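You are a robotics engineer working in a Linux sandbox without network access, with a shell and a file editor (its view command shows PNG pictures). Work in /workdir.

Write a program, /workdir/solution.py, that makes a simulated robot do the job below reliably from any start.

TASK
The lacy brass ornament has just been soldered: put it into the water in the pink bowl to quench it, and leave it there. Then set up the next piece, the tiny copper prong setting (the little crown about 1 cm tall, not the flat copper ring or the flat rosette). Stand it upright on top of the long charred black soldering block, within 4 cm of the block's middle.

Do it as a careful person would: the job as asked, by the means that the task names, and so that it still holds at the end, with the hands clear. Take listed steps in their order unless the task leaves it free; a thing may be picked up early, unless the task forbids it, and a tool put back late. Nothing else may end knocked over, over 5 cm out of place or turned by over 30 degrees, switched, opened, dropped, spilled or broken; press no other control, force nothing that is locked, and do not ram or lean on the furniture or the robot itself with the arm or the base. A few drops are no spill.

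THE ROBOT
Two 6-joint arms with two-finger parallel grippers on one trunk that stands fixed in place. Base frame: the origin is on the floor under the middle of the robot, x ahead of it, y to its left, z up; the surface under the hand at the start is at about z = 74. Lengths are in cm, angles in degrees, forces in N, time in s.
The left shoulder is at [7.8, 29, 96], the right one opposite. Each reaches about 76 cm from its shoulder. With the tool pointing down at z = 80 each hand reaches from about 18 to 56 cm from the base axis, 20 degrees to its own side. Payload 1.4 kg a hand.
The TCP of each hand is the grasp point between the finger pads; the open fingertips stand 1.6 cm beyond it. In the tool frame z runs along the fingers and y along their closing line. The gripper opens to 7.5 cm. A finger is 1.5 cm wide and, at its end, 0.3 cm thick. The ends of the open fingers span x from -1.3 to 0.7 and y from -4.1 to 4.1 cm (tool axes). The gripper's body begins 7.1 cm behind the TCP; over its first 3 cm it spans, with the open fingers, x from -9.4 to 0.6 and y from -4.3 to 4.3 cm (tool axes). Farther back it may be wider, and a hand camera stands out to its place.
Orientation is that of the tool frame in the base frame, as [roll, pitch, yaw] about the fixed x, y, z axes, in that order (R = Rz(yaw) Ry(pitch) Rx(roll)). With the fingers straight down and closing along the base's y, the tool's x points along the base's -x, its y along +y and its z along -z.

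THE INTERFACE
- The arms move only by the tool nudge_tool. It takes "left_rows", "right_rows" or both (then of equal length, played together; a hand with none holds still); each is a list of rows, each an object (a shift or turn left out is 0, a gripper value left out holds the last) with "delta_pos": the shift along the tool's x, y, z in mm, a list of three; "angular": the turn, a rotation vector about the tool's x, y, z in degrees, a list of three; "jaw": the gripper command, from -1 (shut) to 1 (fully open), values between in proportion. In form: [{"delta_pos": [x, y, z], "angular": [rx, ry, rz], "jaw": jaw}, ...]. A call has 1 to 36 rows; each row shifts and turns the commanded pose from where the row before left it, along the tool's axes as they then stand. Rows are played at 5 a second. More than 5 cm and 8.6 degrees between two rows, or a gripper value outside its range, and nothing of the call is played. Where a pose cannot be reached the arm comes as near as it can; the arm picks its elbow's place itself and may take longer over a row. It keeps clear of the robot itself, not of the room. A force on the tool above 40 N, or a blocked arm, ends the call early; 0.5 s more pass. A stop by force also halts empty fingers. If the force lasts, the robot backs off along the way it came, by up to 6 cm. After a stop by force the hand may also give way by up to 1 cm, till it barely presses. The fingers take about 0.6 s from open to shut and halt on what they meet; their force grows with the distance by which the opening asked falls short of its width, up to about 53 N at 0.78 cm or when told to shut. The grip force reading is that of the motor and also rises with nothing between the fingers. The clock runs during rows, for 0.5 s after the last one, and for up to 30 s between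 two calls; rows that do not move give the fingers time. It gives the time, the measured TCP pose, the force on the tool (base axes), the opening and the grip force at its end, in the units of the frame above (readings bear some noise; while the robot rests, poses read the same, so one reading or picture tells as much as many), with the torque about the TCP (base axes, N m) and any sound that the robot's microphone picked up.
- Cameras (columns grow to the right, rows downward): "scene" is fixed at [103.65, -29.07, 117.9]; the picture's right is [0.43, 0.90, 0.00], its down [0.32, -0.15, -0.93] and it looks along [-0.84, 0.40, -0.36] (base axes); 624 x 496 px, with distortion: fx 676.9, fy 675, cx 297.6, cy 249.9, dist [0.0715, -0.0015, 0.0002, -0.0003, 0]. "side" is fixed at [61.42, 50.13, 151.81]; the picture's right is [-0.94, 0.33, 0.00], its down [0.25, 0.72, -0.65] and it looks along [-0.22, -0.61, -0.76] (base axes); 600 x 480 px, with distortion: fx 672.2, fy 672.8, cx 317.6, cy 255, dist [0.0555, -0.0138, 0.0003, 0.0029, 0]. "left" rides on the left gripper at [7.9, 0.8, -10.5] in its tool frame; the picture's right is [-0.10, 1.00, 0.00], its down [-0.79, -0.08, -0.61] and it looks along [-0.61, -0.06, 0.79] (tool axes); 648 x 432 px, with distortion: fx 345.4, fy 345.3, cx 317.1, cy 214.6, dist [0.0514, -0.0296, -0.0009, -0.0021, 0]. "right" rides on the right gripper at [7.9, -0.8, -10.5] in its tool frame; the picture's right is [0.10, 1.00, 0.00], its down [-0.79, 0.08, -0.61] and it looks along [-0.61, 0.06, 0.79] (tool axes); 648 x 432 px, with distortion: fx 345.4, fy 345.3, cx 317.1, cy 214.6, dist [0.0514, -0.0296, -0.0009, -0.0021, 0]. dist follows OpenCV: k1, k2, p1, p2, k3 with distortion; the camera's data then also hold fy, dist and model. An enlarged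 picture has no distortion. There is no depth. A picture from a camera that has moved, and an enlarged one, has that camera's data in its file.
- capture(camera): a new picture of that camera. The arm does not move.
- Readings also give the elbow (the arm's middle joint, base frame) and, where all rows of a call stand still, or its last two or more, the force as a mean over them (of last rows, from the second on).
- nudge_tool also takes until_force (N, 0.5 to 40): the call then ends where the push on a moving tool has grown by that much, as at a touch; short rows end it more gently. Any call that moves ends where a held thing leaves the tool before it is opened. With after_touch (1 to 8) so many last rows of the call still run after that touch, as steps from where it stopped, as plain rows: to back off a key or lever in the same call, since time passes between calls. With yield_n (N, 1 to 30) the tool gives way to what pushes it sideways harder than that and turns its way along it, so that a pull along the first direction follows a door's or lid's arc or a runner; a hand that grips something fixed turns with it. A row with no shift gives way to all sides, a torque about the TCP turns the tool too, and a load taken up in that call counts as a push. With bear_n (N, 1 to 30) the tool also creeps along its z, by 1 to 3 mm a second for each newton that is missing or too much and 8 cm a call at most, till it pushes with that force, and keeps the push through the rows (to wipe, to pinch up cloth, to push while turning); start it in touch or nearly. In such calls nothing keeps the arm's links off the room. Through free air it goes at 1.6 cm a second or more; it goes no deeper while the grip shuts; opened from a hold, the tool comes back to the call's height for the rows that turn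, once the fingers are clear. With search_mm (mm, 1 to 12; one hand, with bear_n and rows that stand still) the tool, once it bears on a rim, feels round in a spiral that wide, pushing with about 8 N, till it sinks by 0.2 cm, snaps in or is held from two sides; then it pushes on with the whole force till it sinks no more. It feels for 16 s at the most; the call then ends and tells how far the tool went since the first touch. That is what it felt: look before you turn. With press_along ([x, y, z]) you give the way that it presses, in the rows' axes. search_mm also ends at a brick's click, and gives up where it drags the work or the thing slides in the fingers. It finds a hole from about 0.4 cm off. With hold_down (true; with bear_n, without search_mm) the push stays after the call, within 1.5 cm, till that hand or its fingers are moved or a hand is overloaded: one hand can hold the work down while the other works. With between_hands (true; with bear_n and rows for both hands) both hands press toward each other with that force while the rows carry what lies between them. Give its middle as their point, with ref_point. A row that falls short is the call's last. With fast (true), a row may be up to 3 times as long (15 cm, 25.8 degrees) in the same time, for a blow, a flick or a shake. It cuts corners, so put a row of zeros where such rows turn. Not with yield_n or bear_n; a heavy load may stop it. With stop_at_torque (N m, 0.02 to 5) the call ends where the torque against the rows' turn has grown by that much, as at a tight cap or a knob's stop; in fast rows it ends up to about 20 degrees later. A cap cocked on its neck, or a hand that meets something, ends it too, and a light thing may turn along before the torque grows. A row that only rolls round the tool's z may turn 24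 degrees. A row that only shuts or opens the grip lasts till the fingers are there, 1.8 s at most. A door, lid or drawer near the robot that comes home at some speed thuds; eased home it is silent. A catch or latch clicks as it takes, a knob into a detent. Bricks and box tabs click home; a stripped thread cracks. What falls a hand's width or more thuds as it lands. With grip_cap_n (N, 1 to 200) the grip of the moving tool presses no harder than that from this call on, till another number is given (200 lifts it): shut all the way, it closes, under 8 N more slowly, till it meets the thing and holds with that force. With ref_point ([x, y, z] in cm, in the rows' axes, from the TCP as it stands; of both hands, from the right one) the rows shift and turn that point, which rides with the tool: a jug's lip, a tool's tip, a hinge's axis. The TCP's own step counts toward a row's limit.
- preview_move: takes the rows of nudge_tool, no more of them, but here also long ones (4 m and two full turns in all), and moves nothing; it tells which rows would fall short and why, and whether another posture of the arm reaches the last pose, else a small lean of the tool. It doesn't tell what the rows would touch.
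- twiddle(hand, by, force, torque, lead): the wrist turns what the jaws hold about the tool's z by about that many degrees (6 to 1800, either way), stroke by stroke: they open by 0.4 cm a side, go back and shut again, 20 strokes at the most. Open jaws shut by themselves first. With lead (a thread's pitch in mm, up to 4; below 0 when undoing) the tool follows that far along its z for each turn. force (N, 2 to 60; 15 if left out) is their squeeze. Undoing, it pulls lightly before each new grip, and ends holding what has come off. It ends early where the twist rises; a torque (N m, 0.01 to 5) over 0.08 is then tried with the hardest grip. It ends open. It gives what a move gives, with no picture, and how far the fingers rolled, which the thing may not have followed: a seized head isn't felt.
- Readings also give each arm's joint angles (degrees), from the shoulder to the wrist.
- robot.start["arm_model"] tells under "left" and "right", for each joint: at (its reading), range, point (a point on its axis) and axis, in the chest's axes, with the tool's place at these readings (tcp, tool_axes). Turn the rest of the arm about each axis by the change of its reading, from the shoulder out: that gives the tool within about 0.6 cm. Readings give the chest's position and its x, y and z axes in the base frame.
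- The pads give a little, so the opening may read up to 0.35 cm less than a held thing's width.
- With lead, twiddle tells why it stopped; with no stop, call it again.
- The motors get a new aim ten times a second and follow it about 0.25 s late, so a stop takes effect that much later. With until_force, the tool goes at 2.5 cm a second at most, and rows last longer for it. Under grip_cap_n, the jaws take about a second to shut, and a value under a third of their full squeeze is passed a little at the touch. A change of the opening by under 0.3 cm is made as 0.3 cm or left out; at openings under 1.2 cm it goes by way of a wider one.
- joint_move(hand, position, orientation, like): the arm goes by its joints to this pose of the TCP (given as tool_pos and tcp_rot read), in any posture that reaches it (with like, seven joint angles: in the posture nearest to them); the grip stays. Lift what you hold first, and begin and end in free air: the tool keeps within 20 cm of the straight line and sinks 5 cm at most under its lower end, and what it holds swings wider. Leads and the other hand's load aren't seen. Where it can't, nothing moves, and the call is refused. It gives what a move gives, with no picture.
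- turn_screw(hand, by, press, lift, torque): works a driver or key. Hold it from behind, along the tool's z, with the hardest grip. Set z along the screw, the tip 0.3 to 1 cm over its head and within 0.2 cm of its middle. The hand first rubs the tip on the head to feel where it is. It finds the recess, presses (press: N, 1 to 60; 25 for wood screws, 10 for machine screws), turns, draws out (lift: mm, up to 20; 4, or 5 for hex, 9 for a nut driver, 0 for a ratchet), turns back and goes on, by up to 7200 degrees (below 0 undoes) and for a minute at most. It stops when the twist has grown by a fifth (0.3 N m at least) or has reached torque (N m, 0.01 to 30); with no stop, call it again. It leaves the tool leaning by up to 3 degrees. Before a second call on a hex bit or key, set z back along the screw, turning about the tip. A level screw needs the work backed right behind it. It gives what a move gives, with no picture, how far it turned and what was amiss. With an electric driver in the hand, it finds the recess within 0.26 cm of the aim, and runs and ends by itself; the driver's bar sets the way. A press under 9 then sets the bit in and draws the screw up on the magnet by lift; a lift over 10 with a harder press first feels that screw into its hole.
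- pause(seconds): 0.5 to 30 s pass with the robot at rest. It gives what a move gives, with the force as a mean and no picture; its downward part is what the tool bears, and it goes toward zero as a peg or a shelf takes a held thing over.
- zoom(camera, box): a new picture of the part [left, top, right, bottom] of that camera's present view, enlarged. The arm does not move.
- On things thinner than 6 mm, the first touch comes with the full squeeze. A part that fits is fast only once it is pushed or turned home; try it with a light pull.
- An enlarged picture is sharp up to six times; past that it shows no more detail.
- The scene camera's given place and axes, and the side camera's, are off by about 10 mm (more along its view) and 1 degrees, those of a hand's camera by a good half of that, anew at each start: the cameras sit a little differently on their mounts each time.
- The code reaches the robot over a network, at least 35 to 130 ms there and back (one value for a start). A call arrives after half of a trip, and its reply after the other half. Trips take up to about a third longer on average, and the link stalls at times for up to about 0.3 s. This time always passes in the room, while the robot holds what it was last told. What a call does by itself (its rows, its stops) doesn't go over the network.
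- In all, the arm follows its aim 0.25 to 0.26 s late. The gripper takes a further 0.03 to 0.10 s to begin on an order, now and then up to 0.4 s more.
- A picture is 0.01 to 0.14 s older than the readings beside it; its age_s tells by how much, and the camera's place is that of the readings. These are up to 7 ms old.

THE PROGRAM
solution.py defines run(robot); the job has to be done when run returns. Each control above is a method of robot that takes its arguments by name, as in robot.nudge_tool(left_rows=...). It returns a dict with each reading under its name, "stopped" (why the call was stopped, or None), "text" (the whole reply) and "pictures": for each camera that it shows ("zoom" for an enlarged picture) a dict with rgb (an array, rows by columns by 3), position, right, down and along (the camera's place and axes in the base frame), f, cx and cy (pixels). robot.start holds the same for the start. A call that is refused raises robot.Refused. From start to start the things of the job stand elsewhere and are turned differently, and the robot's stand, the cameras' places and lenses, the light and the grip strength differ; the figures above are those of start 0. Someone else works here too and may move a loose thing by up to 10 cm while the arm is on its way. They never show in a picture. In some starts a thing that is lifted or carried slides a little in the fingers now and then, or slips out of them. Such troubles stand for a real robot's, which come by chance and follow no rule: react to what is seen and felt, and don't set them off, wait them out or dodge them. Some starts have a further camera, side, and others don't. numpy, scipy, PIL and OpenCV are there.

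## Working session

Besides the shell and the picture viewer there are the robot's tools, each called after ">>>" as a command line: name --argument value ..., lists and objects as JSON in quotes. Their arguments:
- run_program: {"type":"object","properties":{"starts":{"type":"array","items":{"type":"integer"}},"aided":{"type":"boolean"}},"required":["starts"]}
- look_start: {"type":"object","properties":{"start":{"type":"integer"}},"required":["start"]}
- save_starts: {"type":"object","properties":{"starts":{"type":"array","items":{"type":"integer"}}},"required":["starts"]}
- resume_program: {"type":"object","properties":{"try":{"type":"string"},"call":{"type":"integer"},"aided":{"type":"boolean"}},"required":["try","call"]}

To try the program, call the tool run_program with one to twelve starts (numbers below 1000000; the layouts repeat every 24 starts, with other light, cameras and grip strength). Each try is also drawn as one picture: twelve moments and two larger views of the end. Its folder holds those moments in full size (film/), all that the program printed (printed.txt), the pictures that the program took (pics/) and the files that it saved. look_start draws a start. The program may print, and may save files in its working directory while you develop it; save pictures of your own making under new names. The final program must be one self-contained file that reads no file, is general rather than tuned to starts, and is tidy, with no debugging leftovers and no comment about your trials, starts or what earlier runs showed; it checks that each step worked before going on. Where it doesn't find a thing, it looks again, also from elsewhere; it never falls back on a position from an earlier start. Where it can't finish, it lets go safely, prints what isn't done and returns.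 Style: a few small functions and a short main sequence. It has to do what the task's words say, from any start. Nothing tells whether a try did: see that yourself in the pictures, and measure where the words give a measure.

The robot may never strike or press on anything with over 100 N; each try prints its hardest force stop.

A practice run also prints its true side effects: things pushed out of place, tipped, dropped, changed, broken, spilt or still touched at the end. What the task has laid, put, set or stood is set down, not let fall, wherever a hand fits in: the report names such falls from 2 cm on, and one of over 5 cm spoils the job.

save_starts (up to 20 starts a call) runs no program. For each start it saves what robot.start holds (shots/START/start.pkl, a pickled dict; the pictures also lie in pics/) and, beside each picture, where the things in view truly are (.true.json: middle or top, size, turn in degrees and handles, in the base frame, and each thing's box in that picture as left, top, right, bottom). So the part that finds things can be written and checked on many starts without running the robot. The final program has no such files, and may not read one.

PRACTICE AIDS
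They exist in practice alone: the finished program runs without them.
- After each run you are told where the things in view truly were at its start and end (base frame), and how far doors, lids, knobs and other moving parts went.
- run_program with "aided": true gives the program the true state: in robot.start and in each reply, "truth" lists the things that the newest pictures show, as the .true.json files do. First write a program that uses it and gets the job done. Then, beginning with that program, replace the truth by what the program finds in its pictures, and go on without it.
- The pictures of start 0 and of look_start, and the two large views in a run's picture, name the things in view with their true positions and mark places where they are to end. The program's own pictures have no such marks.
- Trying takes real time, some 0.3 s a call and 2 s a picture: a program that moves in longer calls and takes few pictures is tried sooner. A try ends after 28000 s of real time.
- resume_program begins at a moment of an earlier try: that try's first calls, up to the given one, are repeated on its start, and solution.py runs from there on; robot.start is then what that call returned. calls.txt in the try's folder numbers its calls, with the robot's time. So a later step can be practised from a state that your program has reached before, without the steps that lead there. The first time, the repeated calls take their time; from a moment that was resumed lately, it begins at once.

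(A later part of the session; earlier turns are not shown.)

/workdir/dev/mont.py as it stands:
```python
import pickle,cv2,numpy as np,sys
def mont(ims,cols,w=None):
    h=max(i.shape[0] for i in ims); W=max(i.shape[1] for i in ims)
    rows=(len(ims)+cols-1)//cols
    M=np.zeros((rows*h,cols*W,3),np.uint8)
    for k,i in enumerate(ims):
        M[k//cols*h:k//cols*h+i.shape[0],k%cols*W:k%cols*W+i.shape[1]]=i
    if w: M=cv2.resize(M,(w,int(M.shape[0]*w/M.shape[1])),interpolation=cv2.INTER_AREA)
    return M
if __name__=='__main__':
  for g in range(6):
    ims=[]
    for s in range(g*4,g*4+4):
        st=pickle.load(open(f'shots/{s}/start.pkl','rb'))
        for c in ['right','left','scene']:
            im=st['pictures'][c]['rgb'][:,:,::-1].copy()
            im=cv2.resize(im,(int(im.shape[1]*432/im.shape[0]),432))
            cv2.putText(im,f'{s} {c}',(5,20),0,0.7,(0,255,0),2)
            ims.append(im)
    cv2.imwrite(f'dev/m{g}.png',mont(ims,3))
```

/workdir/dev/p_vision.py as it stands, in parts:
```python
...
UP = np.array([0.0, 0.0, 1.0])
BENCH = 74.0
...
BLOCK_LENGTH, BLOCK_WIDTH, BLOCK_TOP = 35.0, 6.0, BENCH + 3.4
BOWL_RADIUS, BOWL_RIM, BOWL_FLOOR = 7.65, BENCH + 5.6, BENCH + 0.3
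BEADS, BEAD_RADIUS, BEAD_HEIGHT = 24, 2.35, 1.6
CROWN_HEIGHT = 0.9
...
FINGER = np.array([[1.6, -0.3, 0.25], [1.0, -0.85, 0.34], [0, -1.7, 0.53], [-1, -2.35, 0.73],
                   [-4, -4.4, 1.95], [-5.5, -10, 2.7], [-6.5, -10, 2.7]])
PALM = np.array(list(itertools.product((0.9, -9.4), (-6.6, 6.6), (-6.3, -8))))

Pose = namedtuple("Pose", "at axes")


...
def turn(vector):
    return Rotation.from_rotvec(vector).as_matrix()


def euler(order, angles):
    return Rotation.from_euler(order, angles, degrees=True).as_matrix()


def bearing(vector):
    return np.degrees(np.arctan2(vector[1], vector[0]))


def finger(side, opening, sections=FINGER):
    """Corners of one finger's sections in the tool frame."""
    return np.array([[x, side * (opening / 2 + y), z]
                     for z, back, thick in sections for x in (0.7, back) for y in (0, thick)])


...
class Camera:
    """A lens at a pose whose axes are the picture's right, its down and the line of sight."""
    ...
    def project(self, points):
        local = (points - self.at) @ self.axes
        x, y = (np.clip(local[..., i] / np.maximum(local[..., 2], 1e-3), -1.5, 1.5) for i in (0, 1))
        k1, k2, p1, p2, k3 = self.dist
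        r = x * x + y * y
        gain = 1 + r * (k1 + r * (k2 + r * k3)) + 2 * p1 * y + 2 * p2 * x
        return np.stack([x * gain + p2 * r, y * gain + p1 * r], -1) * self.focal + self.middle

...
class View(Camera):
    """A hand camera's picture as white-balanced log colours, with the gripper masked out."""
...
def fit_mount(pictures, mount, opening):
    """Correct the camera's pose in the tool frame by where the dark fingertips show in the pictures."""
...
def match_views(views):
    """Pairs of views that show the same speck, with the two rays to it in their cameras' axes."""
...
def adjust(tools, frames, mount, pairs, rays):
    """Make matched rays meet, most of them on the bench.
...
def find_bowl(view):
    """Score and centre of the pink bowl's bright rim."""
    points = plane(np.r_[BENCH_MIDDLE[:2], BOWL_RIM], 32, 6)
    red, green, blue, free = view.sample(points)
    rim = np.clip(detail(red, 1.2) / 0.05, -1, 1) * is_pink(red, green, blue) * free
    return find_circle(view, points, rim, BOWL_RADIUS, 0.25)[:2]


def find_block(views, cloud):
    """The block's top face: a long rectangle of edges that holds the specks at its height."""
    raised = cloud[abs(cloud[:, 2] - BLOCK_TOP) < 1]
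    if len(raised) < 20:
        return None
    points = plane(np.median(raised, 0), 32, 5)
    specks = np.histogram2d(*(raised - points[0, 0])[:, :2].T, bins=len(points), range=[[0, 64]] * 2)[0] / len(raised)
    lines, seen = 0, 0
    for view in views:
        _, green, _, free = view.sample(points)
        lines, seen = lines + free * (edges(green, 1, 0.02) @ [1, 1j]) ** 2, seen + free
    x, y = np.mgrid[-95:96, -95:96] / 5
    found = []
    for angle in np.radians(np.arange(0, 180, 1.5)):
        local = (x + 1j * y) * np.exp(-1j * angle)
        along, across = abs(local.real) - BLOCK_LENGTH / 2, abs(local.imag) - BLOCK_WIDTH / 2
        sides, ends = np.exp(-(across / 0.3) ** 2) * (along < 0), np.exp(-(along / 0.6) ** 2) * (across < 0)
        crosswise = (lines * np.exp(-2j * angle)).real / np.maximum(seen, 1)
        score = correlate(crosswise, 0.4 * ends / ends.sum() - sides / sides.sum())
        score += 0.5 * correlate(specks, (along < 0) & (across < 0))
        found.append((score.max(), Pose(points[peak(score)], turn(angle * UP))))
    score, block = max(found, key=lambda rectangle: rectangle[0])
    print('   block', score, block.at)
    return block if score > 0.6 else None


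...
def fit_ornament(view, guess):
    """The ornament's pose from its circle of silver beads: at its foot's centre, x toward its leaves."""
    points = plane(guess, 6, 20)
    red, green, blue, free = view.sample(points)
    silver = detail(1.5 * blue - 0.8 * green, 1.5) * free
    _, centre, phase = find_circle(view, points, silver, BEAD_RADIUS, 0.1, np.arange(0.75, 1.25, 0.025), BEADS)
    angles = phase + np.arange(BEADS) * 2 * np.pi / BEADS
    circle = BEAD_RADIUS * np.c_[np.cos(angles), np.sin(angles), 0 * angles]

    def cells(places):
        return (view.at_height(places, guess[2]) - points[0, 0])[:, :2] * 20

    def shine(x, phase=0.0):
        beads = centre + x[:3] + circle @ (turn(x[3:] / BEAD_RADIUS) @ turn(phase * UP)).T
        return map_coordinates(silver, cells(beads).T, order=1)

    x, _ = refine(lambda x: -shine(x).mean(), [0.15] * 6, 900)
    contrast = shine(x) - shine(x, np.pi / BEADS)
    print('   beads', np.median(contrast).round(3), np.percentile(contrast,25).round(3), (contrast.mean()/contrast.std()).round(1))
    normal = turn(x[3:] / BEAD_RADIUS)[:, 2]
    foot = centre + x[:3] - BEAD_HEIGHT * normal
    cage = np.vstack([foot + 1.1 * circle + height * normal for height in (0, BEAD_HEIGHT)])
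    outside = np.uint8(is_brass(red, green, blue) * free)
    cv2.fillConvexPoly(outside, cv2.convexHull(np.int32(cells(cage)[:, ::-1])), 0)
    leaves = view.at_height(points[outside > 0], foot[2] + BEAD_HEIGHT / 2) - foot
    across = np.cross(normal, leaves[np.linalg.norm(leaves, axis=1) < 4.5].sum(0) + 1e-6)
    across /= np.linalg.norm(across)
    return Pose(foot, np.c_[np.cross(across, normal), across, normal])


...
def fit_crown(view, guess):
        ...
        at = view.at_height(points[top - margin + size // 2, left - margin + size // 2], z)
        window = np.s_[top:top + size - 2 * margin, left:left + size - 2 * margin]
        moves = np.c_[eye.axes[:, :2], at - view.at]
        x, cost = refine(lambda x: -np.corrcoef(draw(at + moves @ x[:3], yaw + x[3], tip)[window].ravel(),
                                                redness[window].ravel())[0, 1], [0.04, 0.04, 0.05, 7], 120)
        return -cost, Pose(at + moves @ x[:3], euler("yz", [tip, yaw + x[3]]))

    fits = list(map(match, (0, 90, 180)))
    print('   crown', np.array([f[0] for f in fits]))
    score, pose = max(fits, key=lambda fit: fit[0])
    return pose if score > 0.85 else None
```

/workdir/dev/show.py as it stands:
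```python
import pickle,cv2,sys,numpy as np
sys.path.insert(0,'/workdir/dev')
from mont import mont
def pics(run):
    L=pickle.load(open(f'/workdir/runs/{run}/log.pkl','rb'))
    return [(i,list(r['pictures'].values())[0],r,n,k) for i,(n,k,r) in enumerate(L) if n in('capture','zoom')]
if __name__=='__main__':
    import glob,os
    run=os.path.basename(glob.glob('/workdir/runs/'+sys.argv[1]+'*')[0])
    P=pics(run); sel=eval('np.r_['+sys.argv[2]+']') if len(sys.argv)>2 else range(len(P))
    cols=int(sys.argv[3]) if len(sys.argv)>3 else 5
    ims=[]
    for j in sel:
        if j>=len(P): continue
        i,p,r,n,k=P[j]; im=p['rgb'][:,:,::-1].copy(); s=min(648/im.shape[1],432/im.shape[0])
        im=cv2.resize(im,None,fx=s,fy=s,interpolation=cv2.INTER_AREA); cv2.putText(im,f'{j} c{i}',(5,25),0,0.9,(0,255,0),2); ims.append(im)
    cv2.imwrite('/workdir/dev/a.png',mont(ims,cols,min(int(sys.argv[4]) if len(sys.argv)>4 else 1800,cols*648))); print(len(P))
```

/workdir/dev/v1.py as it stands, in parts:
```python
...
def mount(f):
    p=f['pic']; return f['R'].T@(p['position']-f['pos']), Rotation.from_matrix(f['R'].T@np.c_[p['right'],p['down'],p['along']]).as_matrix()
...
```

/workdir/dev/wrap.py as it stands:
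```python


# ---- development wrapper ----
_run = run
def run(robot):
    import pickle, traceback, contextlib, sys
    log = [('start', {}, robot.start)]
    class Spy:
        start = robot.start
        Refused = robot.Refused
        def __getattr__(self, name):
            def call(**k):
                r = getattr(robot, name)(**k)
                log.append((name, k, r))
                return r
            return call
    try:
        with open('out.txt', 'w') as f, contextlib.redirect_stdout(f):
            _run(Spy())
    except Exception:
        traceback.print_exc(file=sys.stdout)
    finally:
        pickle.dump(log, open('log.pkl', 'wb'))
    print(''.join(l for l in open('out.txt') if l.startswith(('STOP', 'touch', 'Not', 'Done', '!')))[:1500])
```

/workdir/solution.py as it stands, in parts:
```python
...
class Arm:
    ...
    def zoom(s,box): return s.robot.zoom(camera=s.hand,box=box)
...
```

```bash
cd /workdir/dev && cat > p_motion.py <<'EOF'


# ---------------------------------------------------------------- the hands

def posture(yaw, tilt):
    """Tool axes with the fingers pointing down, tilted toward the direction yaw."""
    return euler("yz", [-tilt, yaw]) @ np.diag([-1.0, 1.0, -1.0])


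class Hand:
    """One arm with its gripper and camera. The places it is sent to are those of PAD."""

    def __init__(self, robot, side):
        self.robot, self.side = robot, side
        self.base = np.r_[robot.start["arm_model"][side]["point"][1][:2], robot.start["chest position"][2]]
        self.base[:2] = robot.start["arm_model"][side]["point"][0][:2]
        self.lean, self.held = np.zeros(3), None
        self.read(robot.start)
        self.lens = robot.start["pictures"][side]
        to_tool = self.reading.axes.T
        axes = Rotation.from_matrix(to_tool @ np.c_[self.lens["right"], self.lens["down"], self.lens["along"]])
        self.mount = self.given_mount = Pose(to_tool @ (self.lens["position"] - self.reading.at), axes.as_matrix())

    def read(self, reply):
        self.reading = Pose(np.array(reply[self.side + "_tool_pos"]), euler("xyz", reply[self.side + "_tcp_rot"]))
        self.opening = reply[self.side + "_gripper_width"]

    def frame(self):
        """Axes of the vertical plane in which the arm lies."""
        return euler("z", bearing(self.reading.at + self.reading.axes @ WRIST - self.base))

    def tool(self):
        return Pose(self.reading.at, turn(self.frame() @ self.lean) @ self.reading.axes)

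    def pad(self):
        return self.reading.at + self.tool().axes @ PAD

    def reaches(self, at, axes):
        """Whether the arm's length and its wrist's pitch and roll allow this pose, with some to spare."""
        wrist = at + axes @ (WRIST - PAD) - self.base
        frame = euler("z", bearing(wrist))
        (out, _, up), local = wrist @ frame, frame.T @ turn(-frame @ self.lean) @ axes
        pitch = np.arctan2(local[0, 2], -local[2, 2])
        out, up = out - SHOULDER - WRIST_LINK * np.sin(pitch), up + WRIST_LINK * np.cos(pitch)
        span = np.hypot(out, up)
        if not 15 < span < UPPER_ARM + FOREARM - 0.9:
            return False
        slope = np.arctan2(up, out) - np.arccos((span ** 2 + FOREARM ** 2 - UPPER_ARM ** 2) / (2 * span * FOREARM))
        return np.degrees(slope - pitch) < 8 and abs(bearing(local[:, 1]) - 90) < 89 and out > 0

    def play(self, rows, **options):
        reply = self.robot.nudge_tool(**{self.side + "_rows": rows}, **options)
        self.read(reply)
        if reply["stopped"]: print("STOP", reply["stopped"])  # DBG
        if self.held and not self.held.widths[0] < self.opening < self.held.widths[1]:
            raise Mishap(f"the {self.held.name} is not in the fingers")

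    def move(self, shift, twist=np.zeros(3), pace=3.0):
        """Shift and turn the tool's aim, by vectors in the base frame."""
        count = int(np.ceil(max(1, np.linalg.norm(shift) / pace, np.degrees(np.linalg.norm(twist)) / (2 * pace))))
        start = self.reading.axes
        rows = [dict(delta_pos=(10 * shift / count @ turn(twist * i / count) @ start).tolist(),
                     angular=np.degrees(twist / count @ start).tolist()) for i in range(count)]
        for first in range(0, count, 36):
            self.play(rows[first:first + 36])

    def go(self, at, axes=None, slack=0.5):
        """Move to a pose, and make up for what the soft joints fall short."""
        axes = self.tool().axes if axes is None else axes
        for gain in (1, 0.8, 0.7, 0.6, 0.6):
            twist = Rotation.from_matrix(axes @ self.tool().axes.T).as_rotvec()
            if np.linalg.norm(at - self.pad()) < slack and np.linalg.norm(twist) < 0.04:
                break
            self.move(gain * (at - axes @ PAD - self.reading.at), gain * twist, pace=1.5 if self.held else 3.0)
        print("   go", self.side[0], at, "err", self.pad() - at, gain)  # DBG

    def lower(self, at):
        """Step down toward at until there, or until the tool no longer follows because it touches."""
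        heights, follows = [self.pad()[2]], True
        while heights[-1] > at[2] + 0.1 and len(heights) < 40:
            error = at - self.pad()
            self.move(np.r_[0.4 * follows * error[:2], max(error[2], -0.4)])
            heights.append(self.pad()[2])
            follows = heights[-2] - heights[-1] > 0.15
            if len(heights) > 7 and heights[-5] - heights[-1] < 0.35 and heights[-1] > at[2] + 0.4:
                self.move(1.2 * UP)
                break
        print("   lower", np.array(heights), "err", self.pad() - at)  # DBG

    def rise(self, z):
        if self.pad()[2] < z - 0.5:
            self.go(np.r_[self.pad()[:2], z])

    def open(self, opening):
        self.held = None
        self.play([dict(jaw=min(opening / FULL_OPENING, 1) * 2 - 1)] + [{}] * 3)

    def grip(self, kind):
        self.play([dict(jaw=-1)] + [{}] * 3, grip_cap_n=kind.force)
        self.held = kind
        self.play([{}] * 2)
        print("   grip", self.opening)  # DBG

    def visit(self, x, y, z, yaw, tilt):
        """Go to a high pose, given for the left hand and mirrored for the right."""
        mirror = np.sign(self.base[1])
        self.go(np.array([x, mirror * y, z]), posture(mirror * yaw, tilt), slack=1.5)

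    def capture(self):
        return self.robot.capture(camera=self.side)["pictures"][self.side]

    def look(self):
        return View(self.capture(), self.tool(), self.mount, self.opening)

    def look_at(self, at, half):
        """An enlarged view of what lies within half of a place; None if that is out of the picture."""
        tool, size = self.tool(), np.array(self.lens["rgb"].shape[1::-1])
        camera = Camera(self.lens, Pose(tool.at + tool.axes @ self.mount.at, tool.axes @ self.mount.axes))
        pixel = camera.project(at)
        if (pixel < 0).any() or (pixel > size).any():
            return None
        reach = np.minimum(max(45, half * camera.focal[0] / np.linalg.norm(at - camera.at)) * size / size[1], size / 2)
        middle = np.clip(pixel, reach, size - reach)
        box = np.r_[middle - reach, middle + reach].astype(int).tolist()
        return View(self.robot.zoom(camera=self.side, box=box)["pictures"]["zoom"], tool, self.mount, self.opening)


# ---------------------------------------------------------------- the job

ORNAMENT = Kind("ornament", spot_ornament, fit_ornament, half=6, opening=6.6, force=15, widths=(3.8, 5.5),
                pad_height=1.05, press=0, carry=BOWL_RIM + 3.3, turns=(0, 10, 20, 160, 170, 180))
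CROWN = Kind("crown", spot_crown, fit_crown, half=2.6, opening=3.2, force=12, widths=(0.55, 1.7),
             pad_height=0, press=1.5, carry=BOWL_RIM + 1.7, turns=range(0, 181, 15))


def survey(hand):
    """Calibrate the hand on pictures from several lookouts, and find the bowl and the block in them."""
    hand.rise(CLEAR)
    pictures, readings, frames = [], [], []
    for lookout in LOOKOUTS:
        hand.visit(*lookout)
        if not pictures:
            hand.open(FULL_OPENING)
        pictures.append(hand.capture())
        readings.append(hand.reading)
        frames.append(hand.frame())
    hand.mount = fit_mount(pictures, hand.given_mount, hand.opening)

    def views(tools):
        return [View(picture, tool, hand.mount, hand.opening) for picture, tool in zip(pictures, tools)]

    hand.lean, tools, cloud = adjust(readings, np.array(frames), hand.mount, *match_views(views(readings)))
    score, bowl = max(map(find_bowl, views(tools)), key=lambda found: found[0])
    print("survey", hand.side, hand.mount.at, np.degrees(hand.lean), len(cloud), "bowl", score, bowl)  # DBG
    return Scene(bowl if score > 0.3 else None, find_block(views(tools), cloud))


def inspect(hand, kind, guess):
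    view = hand.look_at(guess, kind.half)
    thing = view and kind.fit(view, guess)
    print("  seen", kind.name, "guess", guess, thing and (thing.at, thing.at - hand.pad(), round(bearing(thing.axes[:, 1]) - 90), thing.axes[:, 2]))  # DBG
    return thing


def search(hand, kind, expected):
    """Look for a thing from here, then from one lookout after another; expected places come first."""
    for lookout in [None] + LOOKOUTS + FURTHER_LOOKOUTS:
        if lookout:
            hand.visit(*lookout)
        for guess in [*expected, *kind.spot(hand.look())]:
            thing = inspect(hand, kind, guess)
            if thing:
                return thing
    raise Mishap(f"the {kind.name} is nowhere to be seen")


def crowding(at, axes, opening, scene):
    """How far the gripper in this pose comes too near the bench, the bowl and the block."""
    sections = np.array([np.interp(np.arange(-1, 6.6, 0.75), -FINGER[:, 0], column) for column in FINGER.T]).T
    points = at + (np.vstack([finger(-1, opening, sections), finger(1, opening, sections), CAMERA]) - PAD) @ axes.T
    gaps = [points[:, 2] - BENCH]
    if scene.bowl is not None:
        inside, *outside = np.linalg.norm((np.vstack([at, points]) - scene.bowl)[:, :2], axis=1) - BOWL_RADIUS
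        gaps.append(np.maximum(points[:, 2] - BOWL_RIM, np.sign(inside) * np.array(outside)))
    if scene.block:
        local = (points - scene.block.at) @ scene.block.axes
        gaps.append(np.c_[abs(local[:, :2]) - [BLOCK_LENGTH / 2, BLOCK_WIDTH / 2], local[:, 2]].max(1))
    wanted = np.minimum(1.2, 0.5 * (points[:, 2] - at[2]))
    return np.maximum(wanted - np.min(gaps, 0), 0).max()


def choose(hand, at, options, opening, scene):
    """Of options (cost, yaw, tilt), the cheapest yaw and tilt within reach that keep the gripper clear."""
    top = np.r_[at[:2], CLEAR]
    costs = [(cost + 0.05 * abs((yaw - bearing(at - hand.base) + 180) % 360 - 180)
              + 40 * crowding(at, posture(yaw, tilt), opening, scene), yaw, tilt)
             for cost, yaw, tilt in options if all(hand.reaches(p, posture(yaw, tilt)) for p in (at, top))]
    if not costs:
        raise Mishap("the place is out of reach")
    print("  choose", np.array(min(costs)), "crowding", crowding(at, posture(*min(costs)[1:]), opening, scene))  # DBG
    return min(costs)[1:]


def level_tilt(thing, yaw, tilt):
    """The tilt at which a thing gripped with this yaw and tilt would stand upright."""
    forward, _, up = thing.axes[:, 2] @ euler("z", yaw)
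    return tilt + (np.degrees(np.arctan2(forward, up)) + 190) % 360 - 190


def grasps(kind, thing):
    """Ways to grip a thing (cost, yaw, tilt): square to it, and so that it can be set down upright."""
    square = bearing(thing.axes[:, 1]) - 90
    for angle, sign, tilt in itertools.product(kind.turns, (-1, 1), TILTS):
        yaw = square + sign * angle
        level = level_tilt(thing, yaw, tilt)
        askew = abs((angle + 45) % 90 - 45) + 90 * abs(thing.axes[:, 2] @ posture(yaw, tilt)[:, 1])
        yield 0.4 * askew + 0.4 * abs(tilt - 10) + abs(level - np.clip(level, TILTS[0], TILTS[-1])), yaw, tilt


def pick(hand, kind, thing, scene):
    """Close in on a thing, watching it all the way, and lift it. Gives the tilt to set it down with."""
    def target():
        return thing.at + kind.pad_height * thing.axes[:, 2]

    yaw, tilt = choose(hand, target(), grasps(kind, thing), kind.opening, scene)
    hand.open(kind.opening)
    for height in (max(6, CLEAR - target()[2] - 1), 3.5, 1.8) + (0,) * 4:
        if height:
            hand.go(target() + height * UP, posture(yaw, tilt), slack=0.15 + 0.1 * height)
        else:
            hand.go(target() + 1.8 * UP, slack=0.6)
            hand.lower(target() - kind.press * UP)
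        seen = inspect(hand, kind, thing.at)
        if not seen or np.linalg.norm(seen.at - thing.at) > 1.5 + 0.3 * height:
            raise Mishap(f"the {kind.name} has moved")
        thing = seen
        if not height and np.linalg.norm(target() - hand.pad()) < 0.4:
            break
    hand.grip(kind)
    hand.rise(kind.carry)
    hand.look_at(hand.pad(), kind.half)  # DBG
    return level_tilt(thing, yaw, tilt)


def carry(hand, at, level, scene):
    """Bring the held thing over a place, as level as the arm's reach allows."""
    options = [(abs(tilt - level), bearing(at - hand.base) + angle, tilt)
               for angle in range(-75, 76, 15) for tilt in [*TILTS, np.clip(level, TILTS[0], TILTS[-1])]]
    hand.go(np.r_[at[:2], hand.held.carry], posture(*choose(hand, at, options, hand.opening + 1.8, scene)))
    hand.look_at(hand.pad(), hand.held.half)  # DBG


def set_down(hand, at):
    """Lower the held thing until it rests on what lies under at, and let go of it."""
    hand.go(at + 1.8 * UP, slack=0.4)
    hand.lower(np.r_[at[:2], BENCH - 1])
    hand.look_at(hand.pad(), hand.held.half)  # DBG
    hand.open(hand.opening + 1.8)
    hand.rise(CLEAR)


def quench(hand):
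    """One round of the first step: True if the ornament lies in the bowl, else an attempt to put it there."""
    scene = survey(hand)
    if scene.bowl is None:
        raise Mishap("the bowl is nowhere to be seen")
    ornament = search(hand, ORNAMENT, [np.r_[scene.bowl[:2], BOWL_FLOOR + BEAD_HEIGHT]])
    if np.linalg.norm((ornament.at - scene.bowl)[:2]) < BOWL_RADIUS - 2 and ornament.at[2] < BOWL_RIM - 2.5:
        return True
    level, bowl = pick(hand, ORNAMENT, ornament, scene), scene.bowl
    for _ in range(4):
        at = np.r_[bowl[:2], BOWL_FLOOR + ORNAMENT.pad_height]
        carry(hand, at, level, scene._replace(bowl=bowl))
        score, bowl = find_bowl(hand.look())
        print("  bowl", score, bowl)  # DBG
        if score > 0.2 and np.linalg.norm((bowl - at)[:2]) < 1.2:
            return set_down(hand, np.r_[bowl[:2], at[2]])
        if score < 0.2:
            break
    raise Mishap("the bowl has moved")


def set_up(hand):
    """One round of the second step: True if the crown stands in place, else an attempt to stand it there."""
    scene = survey(hand)
    if not scene.block:
        raise Mishap("the block is nowhere to be seen")
    middle = scene.block.at + CROWN_HEIGHT / 2 * UP
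    crown = search(hand, CROWN, [middle])
    if crown.axes[2, 2] > 0.9 and np.linalg.norm(crown.at - middle) < 3 and abs(crown.at - middle)[2] < 1.4:
        return True
    carry(hand, middle, pick(hand, CROWN, crown, scene), scene)
    set_down(hand, middle)


def persist(hand, step):
    """Repeat a step until it is seen to be done; gives what stood in the way if it never is."""
    trouble = "it did not stay in place"
    for _ in range(ROUNDS):
        try:
            if step(hand):
                return None
        except Mishap as mishap:
            trouble = mishap
            print("!", mishap)  # DBG
            hand.open(max(hand.opening + 1.5, hand.held.opening if hand.held else 0))
    return trouble


def run(robot):
    left, right = Hand(robot, "left"), Hand(robot, "right")
    left.visit(*PARK)
    for hand, step, job in ((right, quench, "quenching the ornament and setting up the crown"), (left, set_up, "setting up the crown")):
        trouble = persist(hand, step)
        hand.rise(CLEAR)
        hand.visit(*PARK)
        if trouble:
            return print(f"Not done: {job}, since {trouble}.")
    print("Done: the ornament lies in the water and the crown stands on the block.")
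EOF
python3 - <<'EOF'
s=open('/workdir/dev/p_vision.py').read()
s=s.replace('''Pose = namedtuple("Pose", "at axes")
''','''CAMERA = np.array(list(itertools.product((6.8, 10.2), (-2.5, 2.5), (-9.8, -13))))
PAD = np.array([0.05, 0, 1.15])  # the middle of the fingertips' pads in the tool frame
WRIST = np.array([-4.3, 0, -16.65])
SHOULDER, UPPER_ARM, FOREARM, WRIST_LINK = 2.0, 26.4, 25.2, 7.4
FULL_OPENING = 7.5
TILTS = range(-25, 46, 5)
CLEAR = BOWL_RIM + 3.5  # the height at which empty fingers pass over the work
# Poses of the left hand, as x, y, z, yaw and tilt.
PARK = (28, 34, 97, 0, 0)
LOOKOUTS = [(28, 16, 97, 0, 0), (28, 4, 97, 0, 0), (38, 3, 96, -15, 20), (38, 17, 96, 0, 14), (34, 10, 96, 0, 5)]
FURTHER_LOOKOUTS = [(46, 20, 92, 0, 25), (46, 6, 92, -15, 25), (30, -4, 93, -20, 0), (30, 26, 93, 0, 0)]
ROUNDS = 8

Pose = namedtuple("Pose", "at axes")
Scene = namedtuple("Scene", "bowl block")
Kind = namedtuple("Kind", "name spot fit half opening force widths pad_height press carry turns")


class Mishap(Exception):
    """Something was not as expected, so that the step must begin anew."""
''').replace("(-6.3, -8))))\n\nCAMERA","(-6.3, -8))))\nCAMERA")
s=s.replace("    print('   block', score, block.at)\n","    print('   block', score, block.at, bearing(block.axes[:, 0]))  # DBG\n")
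s=s.replace("(contrast.mean()/contrast.std()).round(1))\n","(contrast.mean()/contrast.std()).round(1))  # DBG\n    if contrast.mean() < 1.5 * contrast.std() + 0.005:\n        return None\n")
s=s.replace("np.array([f[0] for f in fits]))\n","np.array([f[0] for f in fits]))  # DBG\n")
open('/workdir/dev/main.py','w').write(s+open('/workdir/dev/p_motion.py').read())
w=open('/workdir/dev/wrap.py').read()
w=w.replace("    log = [(","    np.set_printoptions(precision=2, suppress=True, linewidth=200)\n    log = [(").replace("                log.append((name, k, r))\n","                log.append((name, k, r))\n                if name in ('capture', 'zoom'): print('  [pic', sum(l[0] in ('capture', 'zoom') for l in log) - 1, 'call', len(log) - 1, end=']')\n")
open('/workdir/dev/wrap.py','w').write(w)
EOF
cat > build.sh <<'EOF'
#!/bin/bash
cd /workdir
if [ "$1" = final ]; then grep -v '# DBG' dev/main.py > solution.py; else cat dev/main.py dev/wrap.py > solution.py; fi
python3 -c "import ast;ast.parse(open('solution.py').read())" && wc -l solution.py
EOF
chmod +x build.sh; ./build.sh; cd /workdir; python3 - <<'EOF'
import sys,pickle; sys.path.insert(0,'dev')
from main import *
class R: start=pickle.load(open('shots/0/start.pkl','rb'))
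for s in ('left','right'):
    h=Hand(R,s); m=np.sign(h.base[1]); print(h.base,[bool(h.reaches(np.array([x,m*y,z]),posture(m*a,t))) for x,y,z,a,t in [PARK]+LOOKOUTS+FURTHER_LOOKOUTS])
EOF
```

```text
754 solution.py
[ 6. 30. 96.] [True, True, True, True, True, True, True, True, True, True]
[  6. -30.  96.] [True, True, True, True, True, True, True, True, True, True]
```

```bash
cd /workdir && python3 - <<'EOF'
s=open('dev/main.py').read()
s=s.replace("abs(bearing(local[:, 1]) - 90) < 89 and out > 0","local[1, 1] > -0.3")
s=s.replace('''        self.base = np.r_[robot.start["arm_model"][side]["point"][1][:2], robot.start["chest position"][2]]
        self.base[:2] = robot.start["arm_model"][side]["point"][0][:2]
''','''        self.base = robot.start["chest position"] + np.r_[robot.start["arm_model"][side]["point"][0][:2], 0]
''')
open('dev/main.py','w').write(s)
EOF
dev/build.sh
```

```text
753 solution.py
```

>>> run_program --starts '[2,7]' --aided true

```text
start 2: the program ran to its end; ended at 366 s after 503 calls; force stops 0; side effects: none; picture: runs/007_start2/film.png
truly, at the start (base frame, cm): brass filigree ornament middle [45.4, -4.1, 78.2], turned -90.0 degrees; pink quench bowl middle [59.0, -8.0, 76.8], turned -90.0 degrees; copper prong setting middle [57.3, 8.9, 74.4], turned -136.0 degrees; charred soldering block middle [43.6, 6.8, 76.1], turned -90.0 degrees; flux brush middle [33.7, -6.4, 76.8], turned -91.0 degrees; round wooden block middle [40.3, -12.5, 78.1], turned -90.0 degrees; flux dish middle [33.9, -8.6, 75.5], turned -90.0 degrees; copper halo ring middle [33.5, -17.8, 74.1], turned -90.0 degrees; sooted clay tile middle [38.9, 7.4, 74.4], turned -90.0 degrees; steel binding wire middle [39.0, -21.0, 74.0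], turned -90.0 degrees; chain nose pliers handle middle [33.4, -26.7, 74.5], turned to 0.0 degrees (shut 0.0, open 35.0); chain nose pliers middle [36.2, -26.6, 74.5], turned -90.0 degrees; jump ring middle [41.5, -25.2, 74.0], turned -90.0 degrees; broken black tile middle [48.7, 9.8, 74.4], turned -90.0 degrees; bent copper strip middle [39.6, -29.9, 74.0], turned -90.0 degrees; tiny copper rosette middle [53.5, -18.1, 74.1], turned -90.0 degrees
truly, at the end (base frame, cm): brass filigree ornament middle [61.9, -8.2, 75.3], turned -153.0 degrees; pink quench bowl middle [59.0, -8.1, 76.8], turned -91.0 degrees; copper prong setting middle [57.3, 8.9, 74.4], turned -136.0 degrees; charred soldering block middle [43.6, 6.8, 76.1], turned -90.0 degrees; chain nose pliers handle middle [33.4, -26.7, 74.5], turned to 0.0 degrees (shut 0.0, open 35.0); chain nose pliers middle [36.2, -26.6, 74.5], turned -90.0 degrees; bent copper strip middle [39.6, -29.9, 74.0], turned -90.0 degrees; fine copper wire middle [39.2, -38.3, 74.0], turned -90.0 degrees; bright copper wire middle [41.2, -36.4, 74.2], turned -90.0 degrees; brass square middle [41.6, -34.4, 74.0], turned -90.0 degrees; thick copper wire middle [42.2, -36.9, 74.1], turned -90.0 degrees; rusty chasing punch middle [39.4, -44.2, 74.6], turned -90.0 degrees; jump ring middle [41.5, -25.2, 74.0], turned -90.0 degrees; bright copper wire middle [44.1, -33.9, 74.1], turned -90.0 degrees; fine copper wire middle [40.1, -43.9, 74.0], turned -90.0 degrees; fine copper wire middle [39.9, -44.2, 74.0], turned -90.0 degrees
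truly, parts that move: chain nose pliers handle turns from 0 (shut) to 35 (open) degrees: 0 at the start, 0 to 0 on the way, 0 at the end; blue lined tool drawer slides from 0 (shut) to 330 (open) mm: 0 at the start, 0 to 0 on the way, 0 at the end
! the ornament is nowhere to be seen
! the ornament is nowhere to be seen
! the ornament is nowhere to be seen
! the ornament is nowhere to be seen
! the ornament is nowhere to be seen
! the ornament is nowhere to be seen
! the ornament is nowhere to be seen
Not done: quenching the ornament and setting up the crown, since the ornament is nowhere to be seen.

start 7: the program ran to its end; ended at 295 s after 380 calls; force stops 0; side effects: none; picture: runs/007_start7/film.png
truly, at the start (base frame, cm): brass filigree ornament middle [35.4, -9.1, 78.2], turned -90.0 degrees; pink quench bowl middle [49.0, -13.0, 76.8], turned -90.0 degrees; copper prong setting middle [49.3, 4.1, 74.4], turned 86.0 degrees; charred soldering block middle [33.6, 1.8, 76.1], turned -90.0 degrees; round wooden block middle [30.3, -17.5, 78.1], turned -90.0 degrees; flux brush middle [23.7, -11.4, 76.8], turned -91.0 degrees; flux dish middle [23.9, -13.6, 75.5], turned -90.0 degrees; sooted clay tile middle [28.9, 2.4, 74.4], turned -90.0 degrees; copper halo ring middle [23.5, -22.8, 74.1], turned -90.0 degrees; steel binding wire middle [29.0, -26.0, 74.0], turned -90.0 degrees; broken black tile middle [38.7, 4.8, 74.4], turned -90.0 degrees; jump ring middle [31.5, -30.2, 74.0], turned -90.0 degrees; chain nose pliers handle middle [23.4, -31.7, 74.5], turned to 0.0 degrees (shut 0.0, open 35.0); chain nose pliers middle [26.2, -31.6, 74.5], turned -90.0 degrees; tiny copper rosette middle [43.5, -23.1, 74.1], turned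 -90.0 degrees; bent copper strip middle [29.6, -34.9, 74.0], turned -90.0 degrees
truly, at the end (base frame, cm): brass filigree ornament middle [48.7, -13.2, 75.3], turned -152.0 degrees; pink quench bowl middle [49.0, -13.0, 76.8], turned -90.0 degrees; copper prong setting middle [49.3, 4.1, 74.4], turned 86.0 degrees; charred soldering block middle [33.6, 1.8, 76.1], turned -90.0 degrees; chain nose pliers middle [26.2, -31.6, 74.5], turned -90.0 degrees; bent copper strip middle [29.6, -34.9, 74.0], turned -90.0 degrees; chain nose pliers handle middle [23.4, -31.7, 74.5], turned to 0.0 degrees (shut 0.0, open 35.0); jump ring middle [31.5, -30.2, 74.0], turned -90.0 degrees; brass square middle [31.6, -39.4, 74.0], turned -90.0 degrees; steel binding wire middle [29.0, -26.0, 74.0], turned -90.0 degrees; bright copper wire middle [31.2, -41.4, 74.2], turned -90.0 degrees; bright copper wire middle [34.1, -38.9, 74.1], turned -90.0 degrees; thick copper wire middle [32.2, -41.9, 74.1], turned -90.0 degrees; clay crucible middle [35.5, -43.2, 75.4], turned -98.0 degrees; fine copper wire middle [29.2, -43.3, 74.0], turned -90.0 degrees; round wooden block middle [30.3, -17.5, 78.1], turned -90.0 degrees
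truly, parts that move: chain nose pliers handle turns from 0 (shut) to 35 (open) degrees: 0 at the start, 0 to 0 on the way, 0 at the end; blue lined tool drawer slides from 0 (shut) to 330 (open) mm: 0 at the start, 0 to 0 on the way, 0 at the end; steel tweezers leaf turns from 0 (shut) to 5 (open) degrees: -0 at the start, -0 to -0 on the way, -0 at the end
! the ornament is nowhere to be seen
! the ornament is nowhere to be seen
! the ornament is nowhere to be seen
! the ornament is nowhere to be seen
! the ornament is nowhere to be seen
! the ornament is nowhere to be seen
! the ornament is nowhere to be seen
Not done: quenching the ornament and setting up the crown, since the ornament is nowhere to be seen.
```

```bash
cd /workdir && head -75 runs/007_start2/out.txt | cut -c1-190; echo; grep -o "beads.*" runs/007_start7/out.txt | head -30 | tr '\n' ';'; python3 dev/show.py 007_start7 0:20 5 2000
```

```text
   go l [28. 34. 97.] err [ 0.03  0.12 -0.07] 0.8
   go r [ 28. -16.  97.] err [-0.05  0.1  -0.13] 0.8
  [pic 0 call 4]   go r [28. -4. 97.] err [-0.04 -0.05  0.05] 0.8
  [pic 1 call 6]   go r [38. -3. 96.] err [-0.14  0.17  0.66] 0.8
  [pic 2 call 8]   go r [ 38. -17.  96.] err [ 0.35 -0.23 -0.7 ] 0.8
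  [pic 3 call 10]   go r [ 34. -10.  96.] err [-0.14 -0.14  0.23] 0.8
  [pic 4 call 12]survey right [  8.05  -0.66 -10.07] [-1.65  5.75  1.24] 1764 bowl 0.77621186 [58.67 -6.17 79.6 ]
   block 0.99712825 [43.08  8.16 77.4 ] 100.50000000000001
  [pic 5 call 13]  [pic 6 call 14]   beads 0.001 0.0 0.5
  seen ornament guess [58.67 -6.17 75.9 ] None
  [pic 7 call 15]   beads 0.334 0.249 1.7
  seen ornament guess [45.25 -3.25 77.4 ] (array([44.54, -1.77, 77.89]), array([ 10.76,   8.46, -18.34]), -96, array([0.01, 0.  , 1.  ]))
  choose [ 2.85 84.25 10.  ] crowding 0.0
   go r [44.56 -1.77 84.94] err [-0.17 -0.08 -0.33] 0.6
  [pic 8 call 20]   beads 0.435 0.391 6.3
  seen ornament guess [44.54 -1.77 77.89] (array([44.94, -1.52, 78.27]), array([ 0.55,  0.32, -6.34]), -93, array([-0.  , -0.01,  1.  ]))
   go r [44.94 -1.54 82.82] err [-0.09 -0.15 -0.26] 0.6
  [pic 9 call 24]   beads 0.423 0.394 6.6
  seen ornament guess [44.94 -1.52 78.27] (array([44.91, -1.54, 78.18]), array([ 0.06,  0.15, -4.38]), -94, array([-0.  , -0.02,  1.  ]))
   go r [44.91 -1.57 81.03] err [0.11 0.1  0.23] 0.8
  [pic 10 call 26]   beads 0.426 0.391 8.5
  seen ornament guess [44.91 -1.54 78.18] (array([44.93, -1.46, 78.21]), array([-0.09,  0.01, -3.05]), -94, array([-0.  , -0.03,  1.  ]))
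   go r [44.92 -1.48 81.06] err [0.09 0.02 0.2 ] 1
   lower [81.26 80.92 80.83 80.32 79.96 79.56 79.22] err [ 0.06  0.04 -0.04]
  [pic 11 call 33]   beads 0.435 0.377 7.3
  seen ornament guess [44.93 -1.46 78.21] (array([44.9 , -1.5 , 78.09]), array([-0.09, -0.06, -1.13]), -93, array([-0.01, -0.03,  1.  ]))
   grip 4.76
   go r [44.85 -1.5  82.9 ] err [-0.04 -0.18 -0.25] 0.7
  [pic 12 call 38]  choose [20.9  24.34 25.  ] crowding 0.1072505183369239
   go r [58.67 -6.17 82.9 ] err [-0.02  0.05  0.2 ] 0.6
  [pic 13 call 42]  [pic 14 call 43]  bowl 0.34432265 [61.67 -7.17 79.6 ]
  choose [63.29 22.3  30.  ] crowding 1.0420218285603908
   go r [61.67 -7.17 82.9 ] err [-0.07 -0.12 -0.3 ] 0.8
  [pic 15 call 45]  [pic 16 call 46]  bowl 0.3123569 [62.17 -7.17 79.6 ]
   go r [62.17 -7.17 77.15] err [0.14 0.15 0.34] 0.8
   lower [77.49 77.43 77.19 76.9  76.87 76.82 76.78 76.66] err [0.81 0.4  3.82]
  [pic 17 call 56]   go r [62.7  -6.77 83.1 ] err [-0.08 -0.17 -0.38] 0.7
   go r [ 28. -16.  97.] err [-0.41 -0.08  0.06] 0.7
  [pic 18 call 63]   go r [28. -4. 97.] err [0.06 0.24 0.12] 0.8
  [pic 19 call 65]   go r [38. -3. 96.] err [ 0.15  0.04 -0.64] 0.7
  [pic 20 call 68]   go r [ 38. -17.  96.] err [ 0.27 -0.01  0.34] 0.8
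  [pic 21 call 70]   go r [ 34. -10.  96.] err [-0.27 -0.44  0.25] 0.8
  [pic 22 call 72]survey right [  8.05  -0.65 -10.09] [-1.96  5.87  1.22] 1698 bowl 0.6463268 [59.   -6.33 79.6 ]
   block 1.0342305 [43.17  8.62 77.39] 100.50000000000001
  [pic 23 call 73]  [pic 24 call 74]   beads 0.105 0.0 1.2
  seen ornament guess [59.   -6.33 75.9 ] None
  [pic 25 call 75]   beads 0.01 -0.005 0.6
  seen ornament guess [ 39.25 -10.25  77.4 ] None
   go r [ 28. -16.  97.] err [ 0.18  0.48 -0.13] 0.8
  [pic 26 call 77]  [pic 27 call 78]   beads 0.119 0.017 1.3
  seen ornament guess [59.   -6.33 75.9 ] None
  [pic 28 call 79]   beads 0.008 -0.001 0.6
  seen ornament guess [ 39.5  -10.62  77.4 ] None
  [pic 29 call 80]   beads 0.01 0.0 0.6
  seen ornament guess [ 26.38 -32.    77.4 ] None
   go r [28. -4. 97.] err [-0.32 -0.12  0.22] 0.8
  [pic 30 call 82]  [pic 31 call 83]   beads 0.119 0.023 1.3
  seen ornament guess [59.   -6.33 75.9 ] None
  [pic 32 call 84]   beads 0.014 0.004 0.6
  seen ornament guess [39.75 -9.75 77.4 ] None
  [pic 33 call 85]   beads 0.022 -0.0 0.6
  seen ornament guess [43.62 27.75 77.4 ] None
  [pic 34 call 86]   beads 0.0 -0.003 0.5
  seen ornament guess [45.   31.88 77.4 ] None
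   go r [38. -3. 96.] err [ 0.45  0.   -0.17] 0.7
  [pic 35 call 89]  [pic 36 call 90]   beads 0.101 0.0 1.0
  seen ornament guess [59.   -6.33 75.9 ] None
  [pic 37 call 91]   beads 0.006 -0.001 0.5
  seen ornament guess [48.5  28.75 77.4 ] None
  [pic 38 call 92]   beads 0.017 -0.01 0.6
  seen ornament guess [ 65.25 -28.38  77.4 ] None
   go r [ 38. -17.  96.] err [ 0.04  0.02 -0.18] 0.8
  [pic 39 call 94]  [pic 40 call 95]   beads 0.036 0.0 0.9
  seen ornament guess [59.   -6.33 75.9 ] None
  [pic 41 call 96]   beads 0.017 0.002 0.6

beads 0.004 0.0 0.5;beads 0.404 0.374 4.0;beads 0.416 0.384 7.0;beads 0.428 0.388 9.3;beads 0.434 0.404 6.5;beads 0.427 0.397 7.1;beads 0.089 -0.008 0.7;beads 0.056 0.012 1.1;beads 0.022 0.003 0.6;beads 0.042 0.0 0.9;beads 0.007 -0.002 0.5;beads 0.0 -0.001 0.6;beads 0.121 -0.012 0.8;beads 0.019 -0.001 0.6;beads 0.047 0.001 0.8;beads 0.02 0.003 0.6;beads 0.096 0.006 0.9;beads 0.105 -0.007 1.0;beads 0.103 0.006 0.9;beads 0.11 0.027 0.9;beads 0.009 0.0 0.7;beads 0.01 0.001 0.6;beads 0.11 -0.007 0.9;beads 0.072 0.007 1.1;beads 0.015 0.003 0.6;beads 0.04 0.0 0.9;beads 0.011 -0.004 0.5;beads 0.131 -0.003 1.0;beads 0.022 0.003 0.6;beads 0.049 0.002 0.7;228
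```

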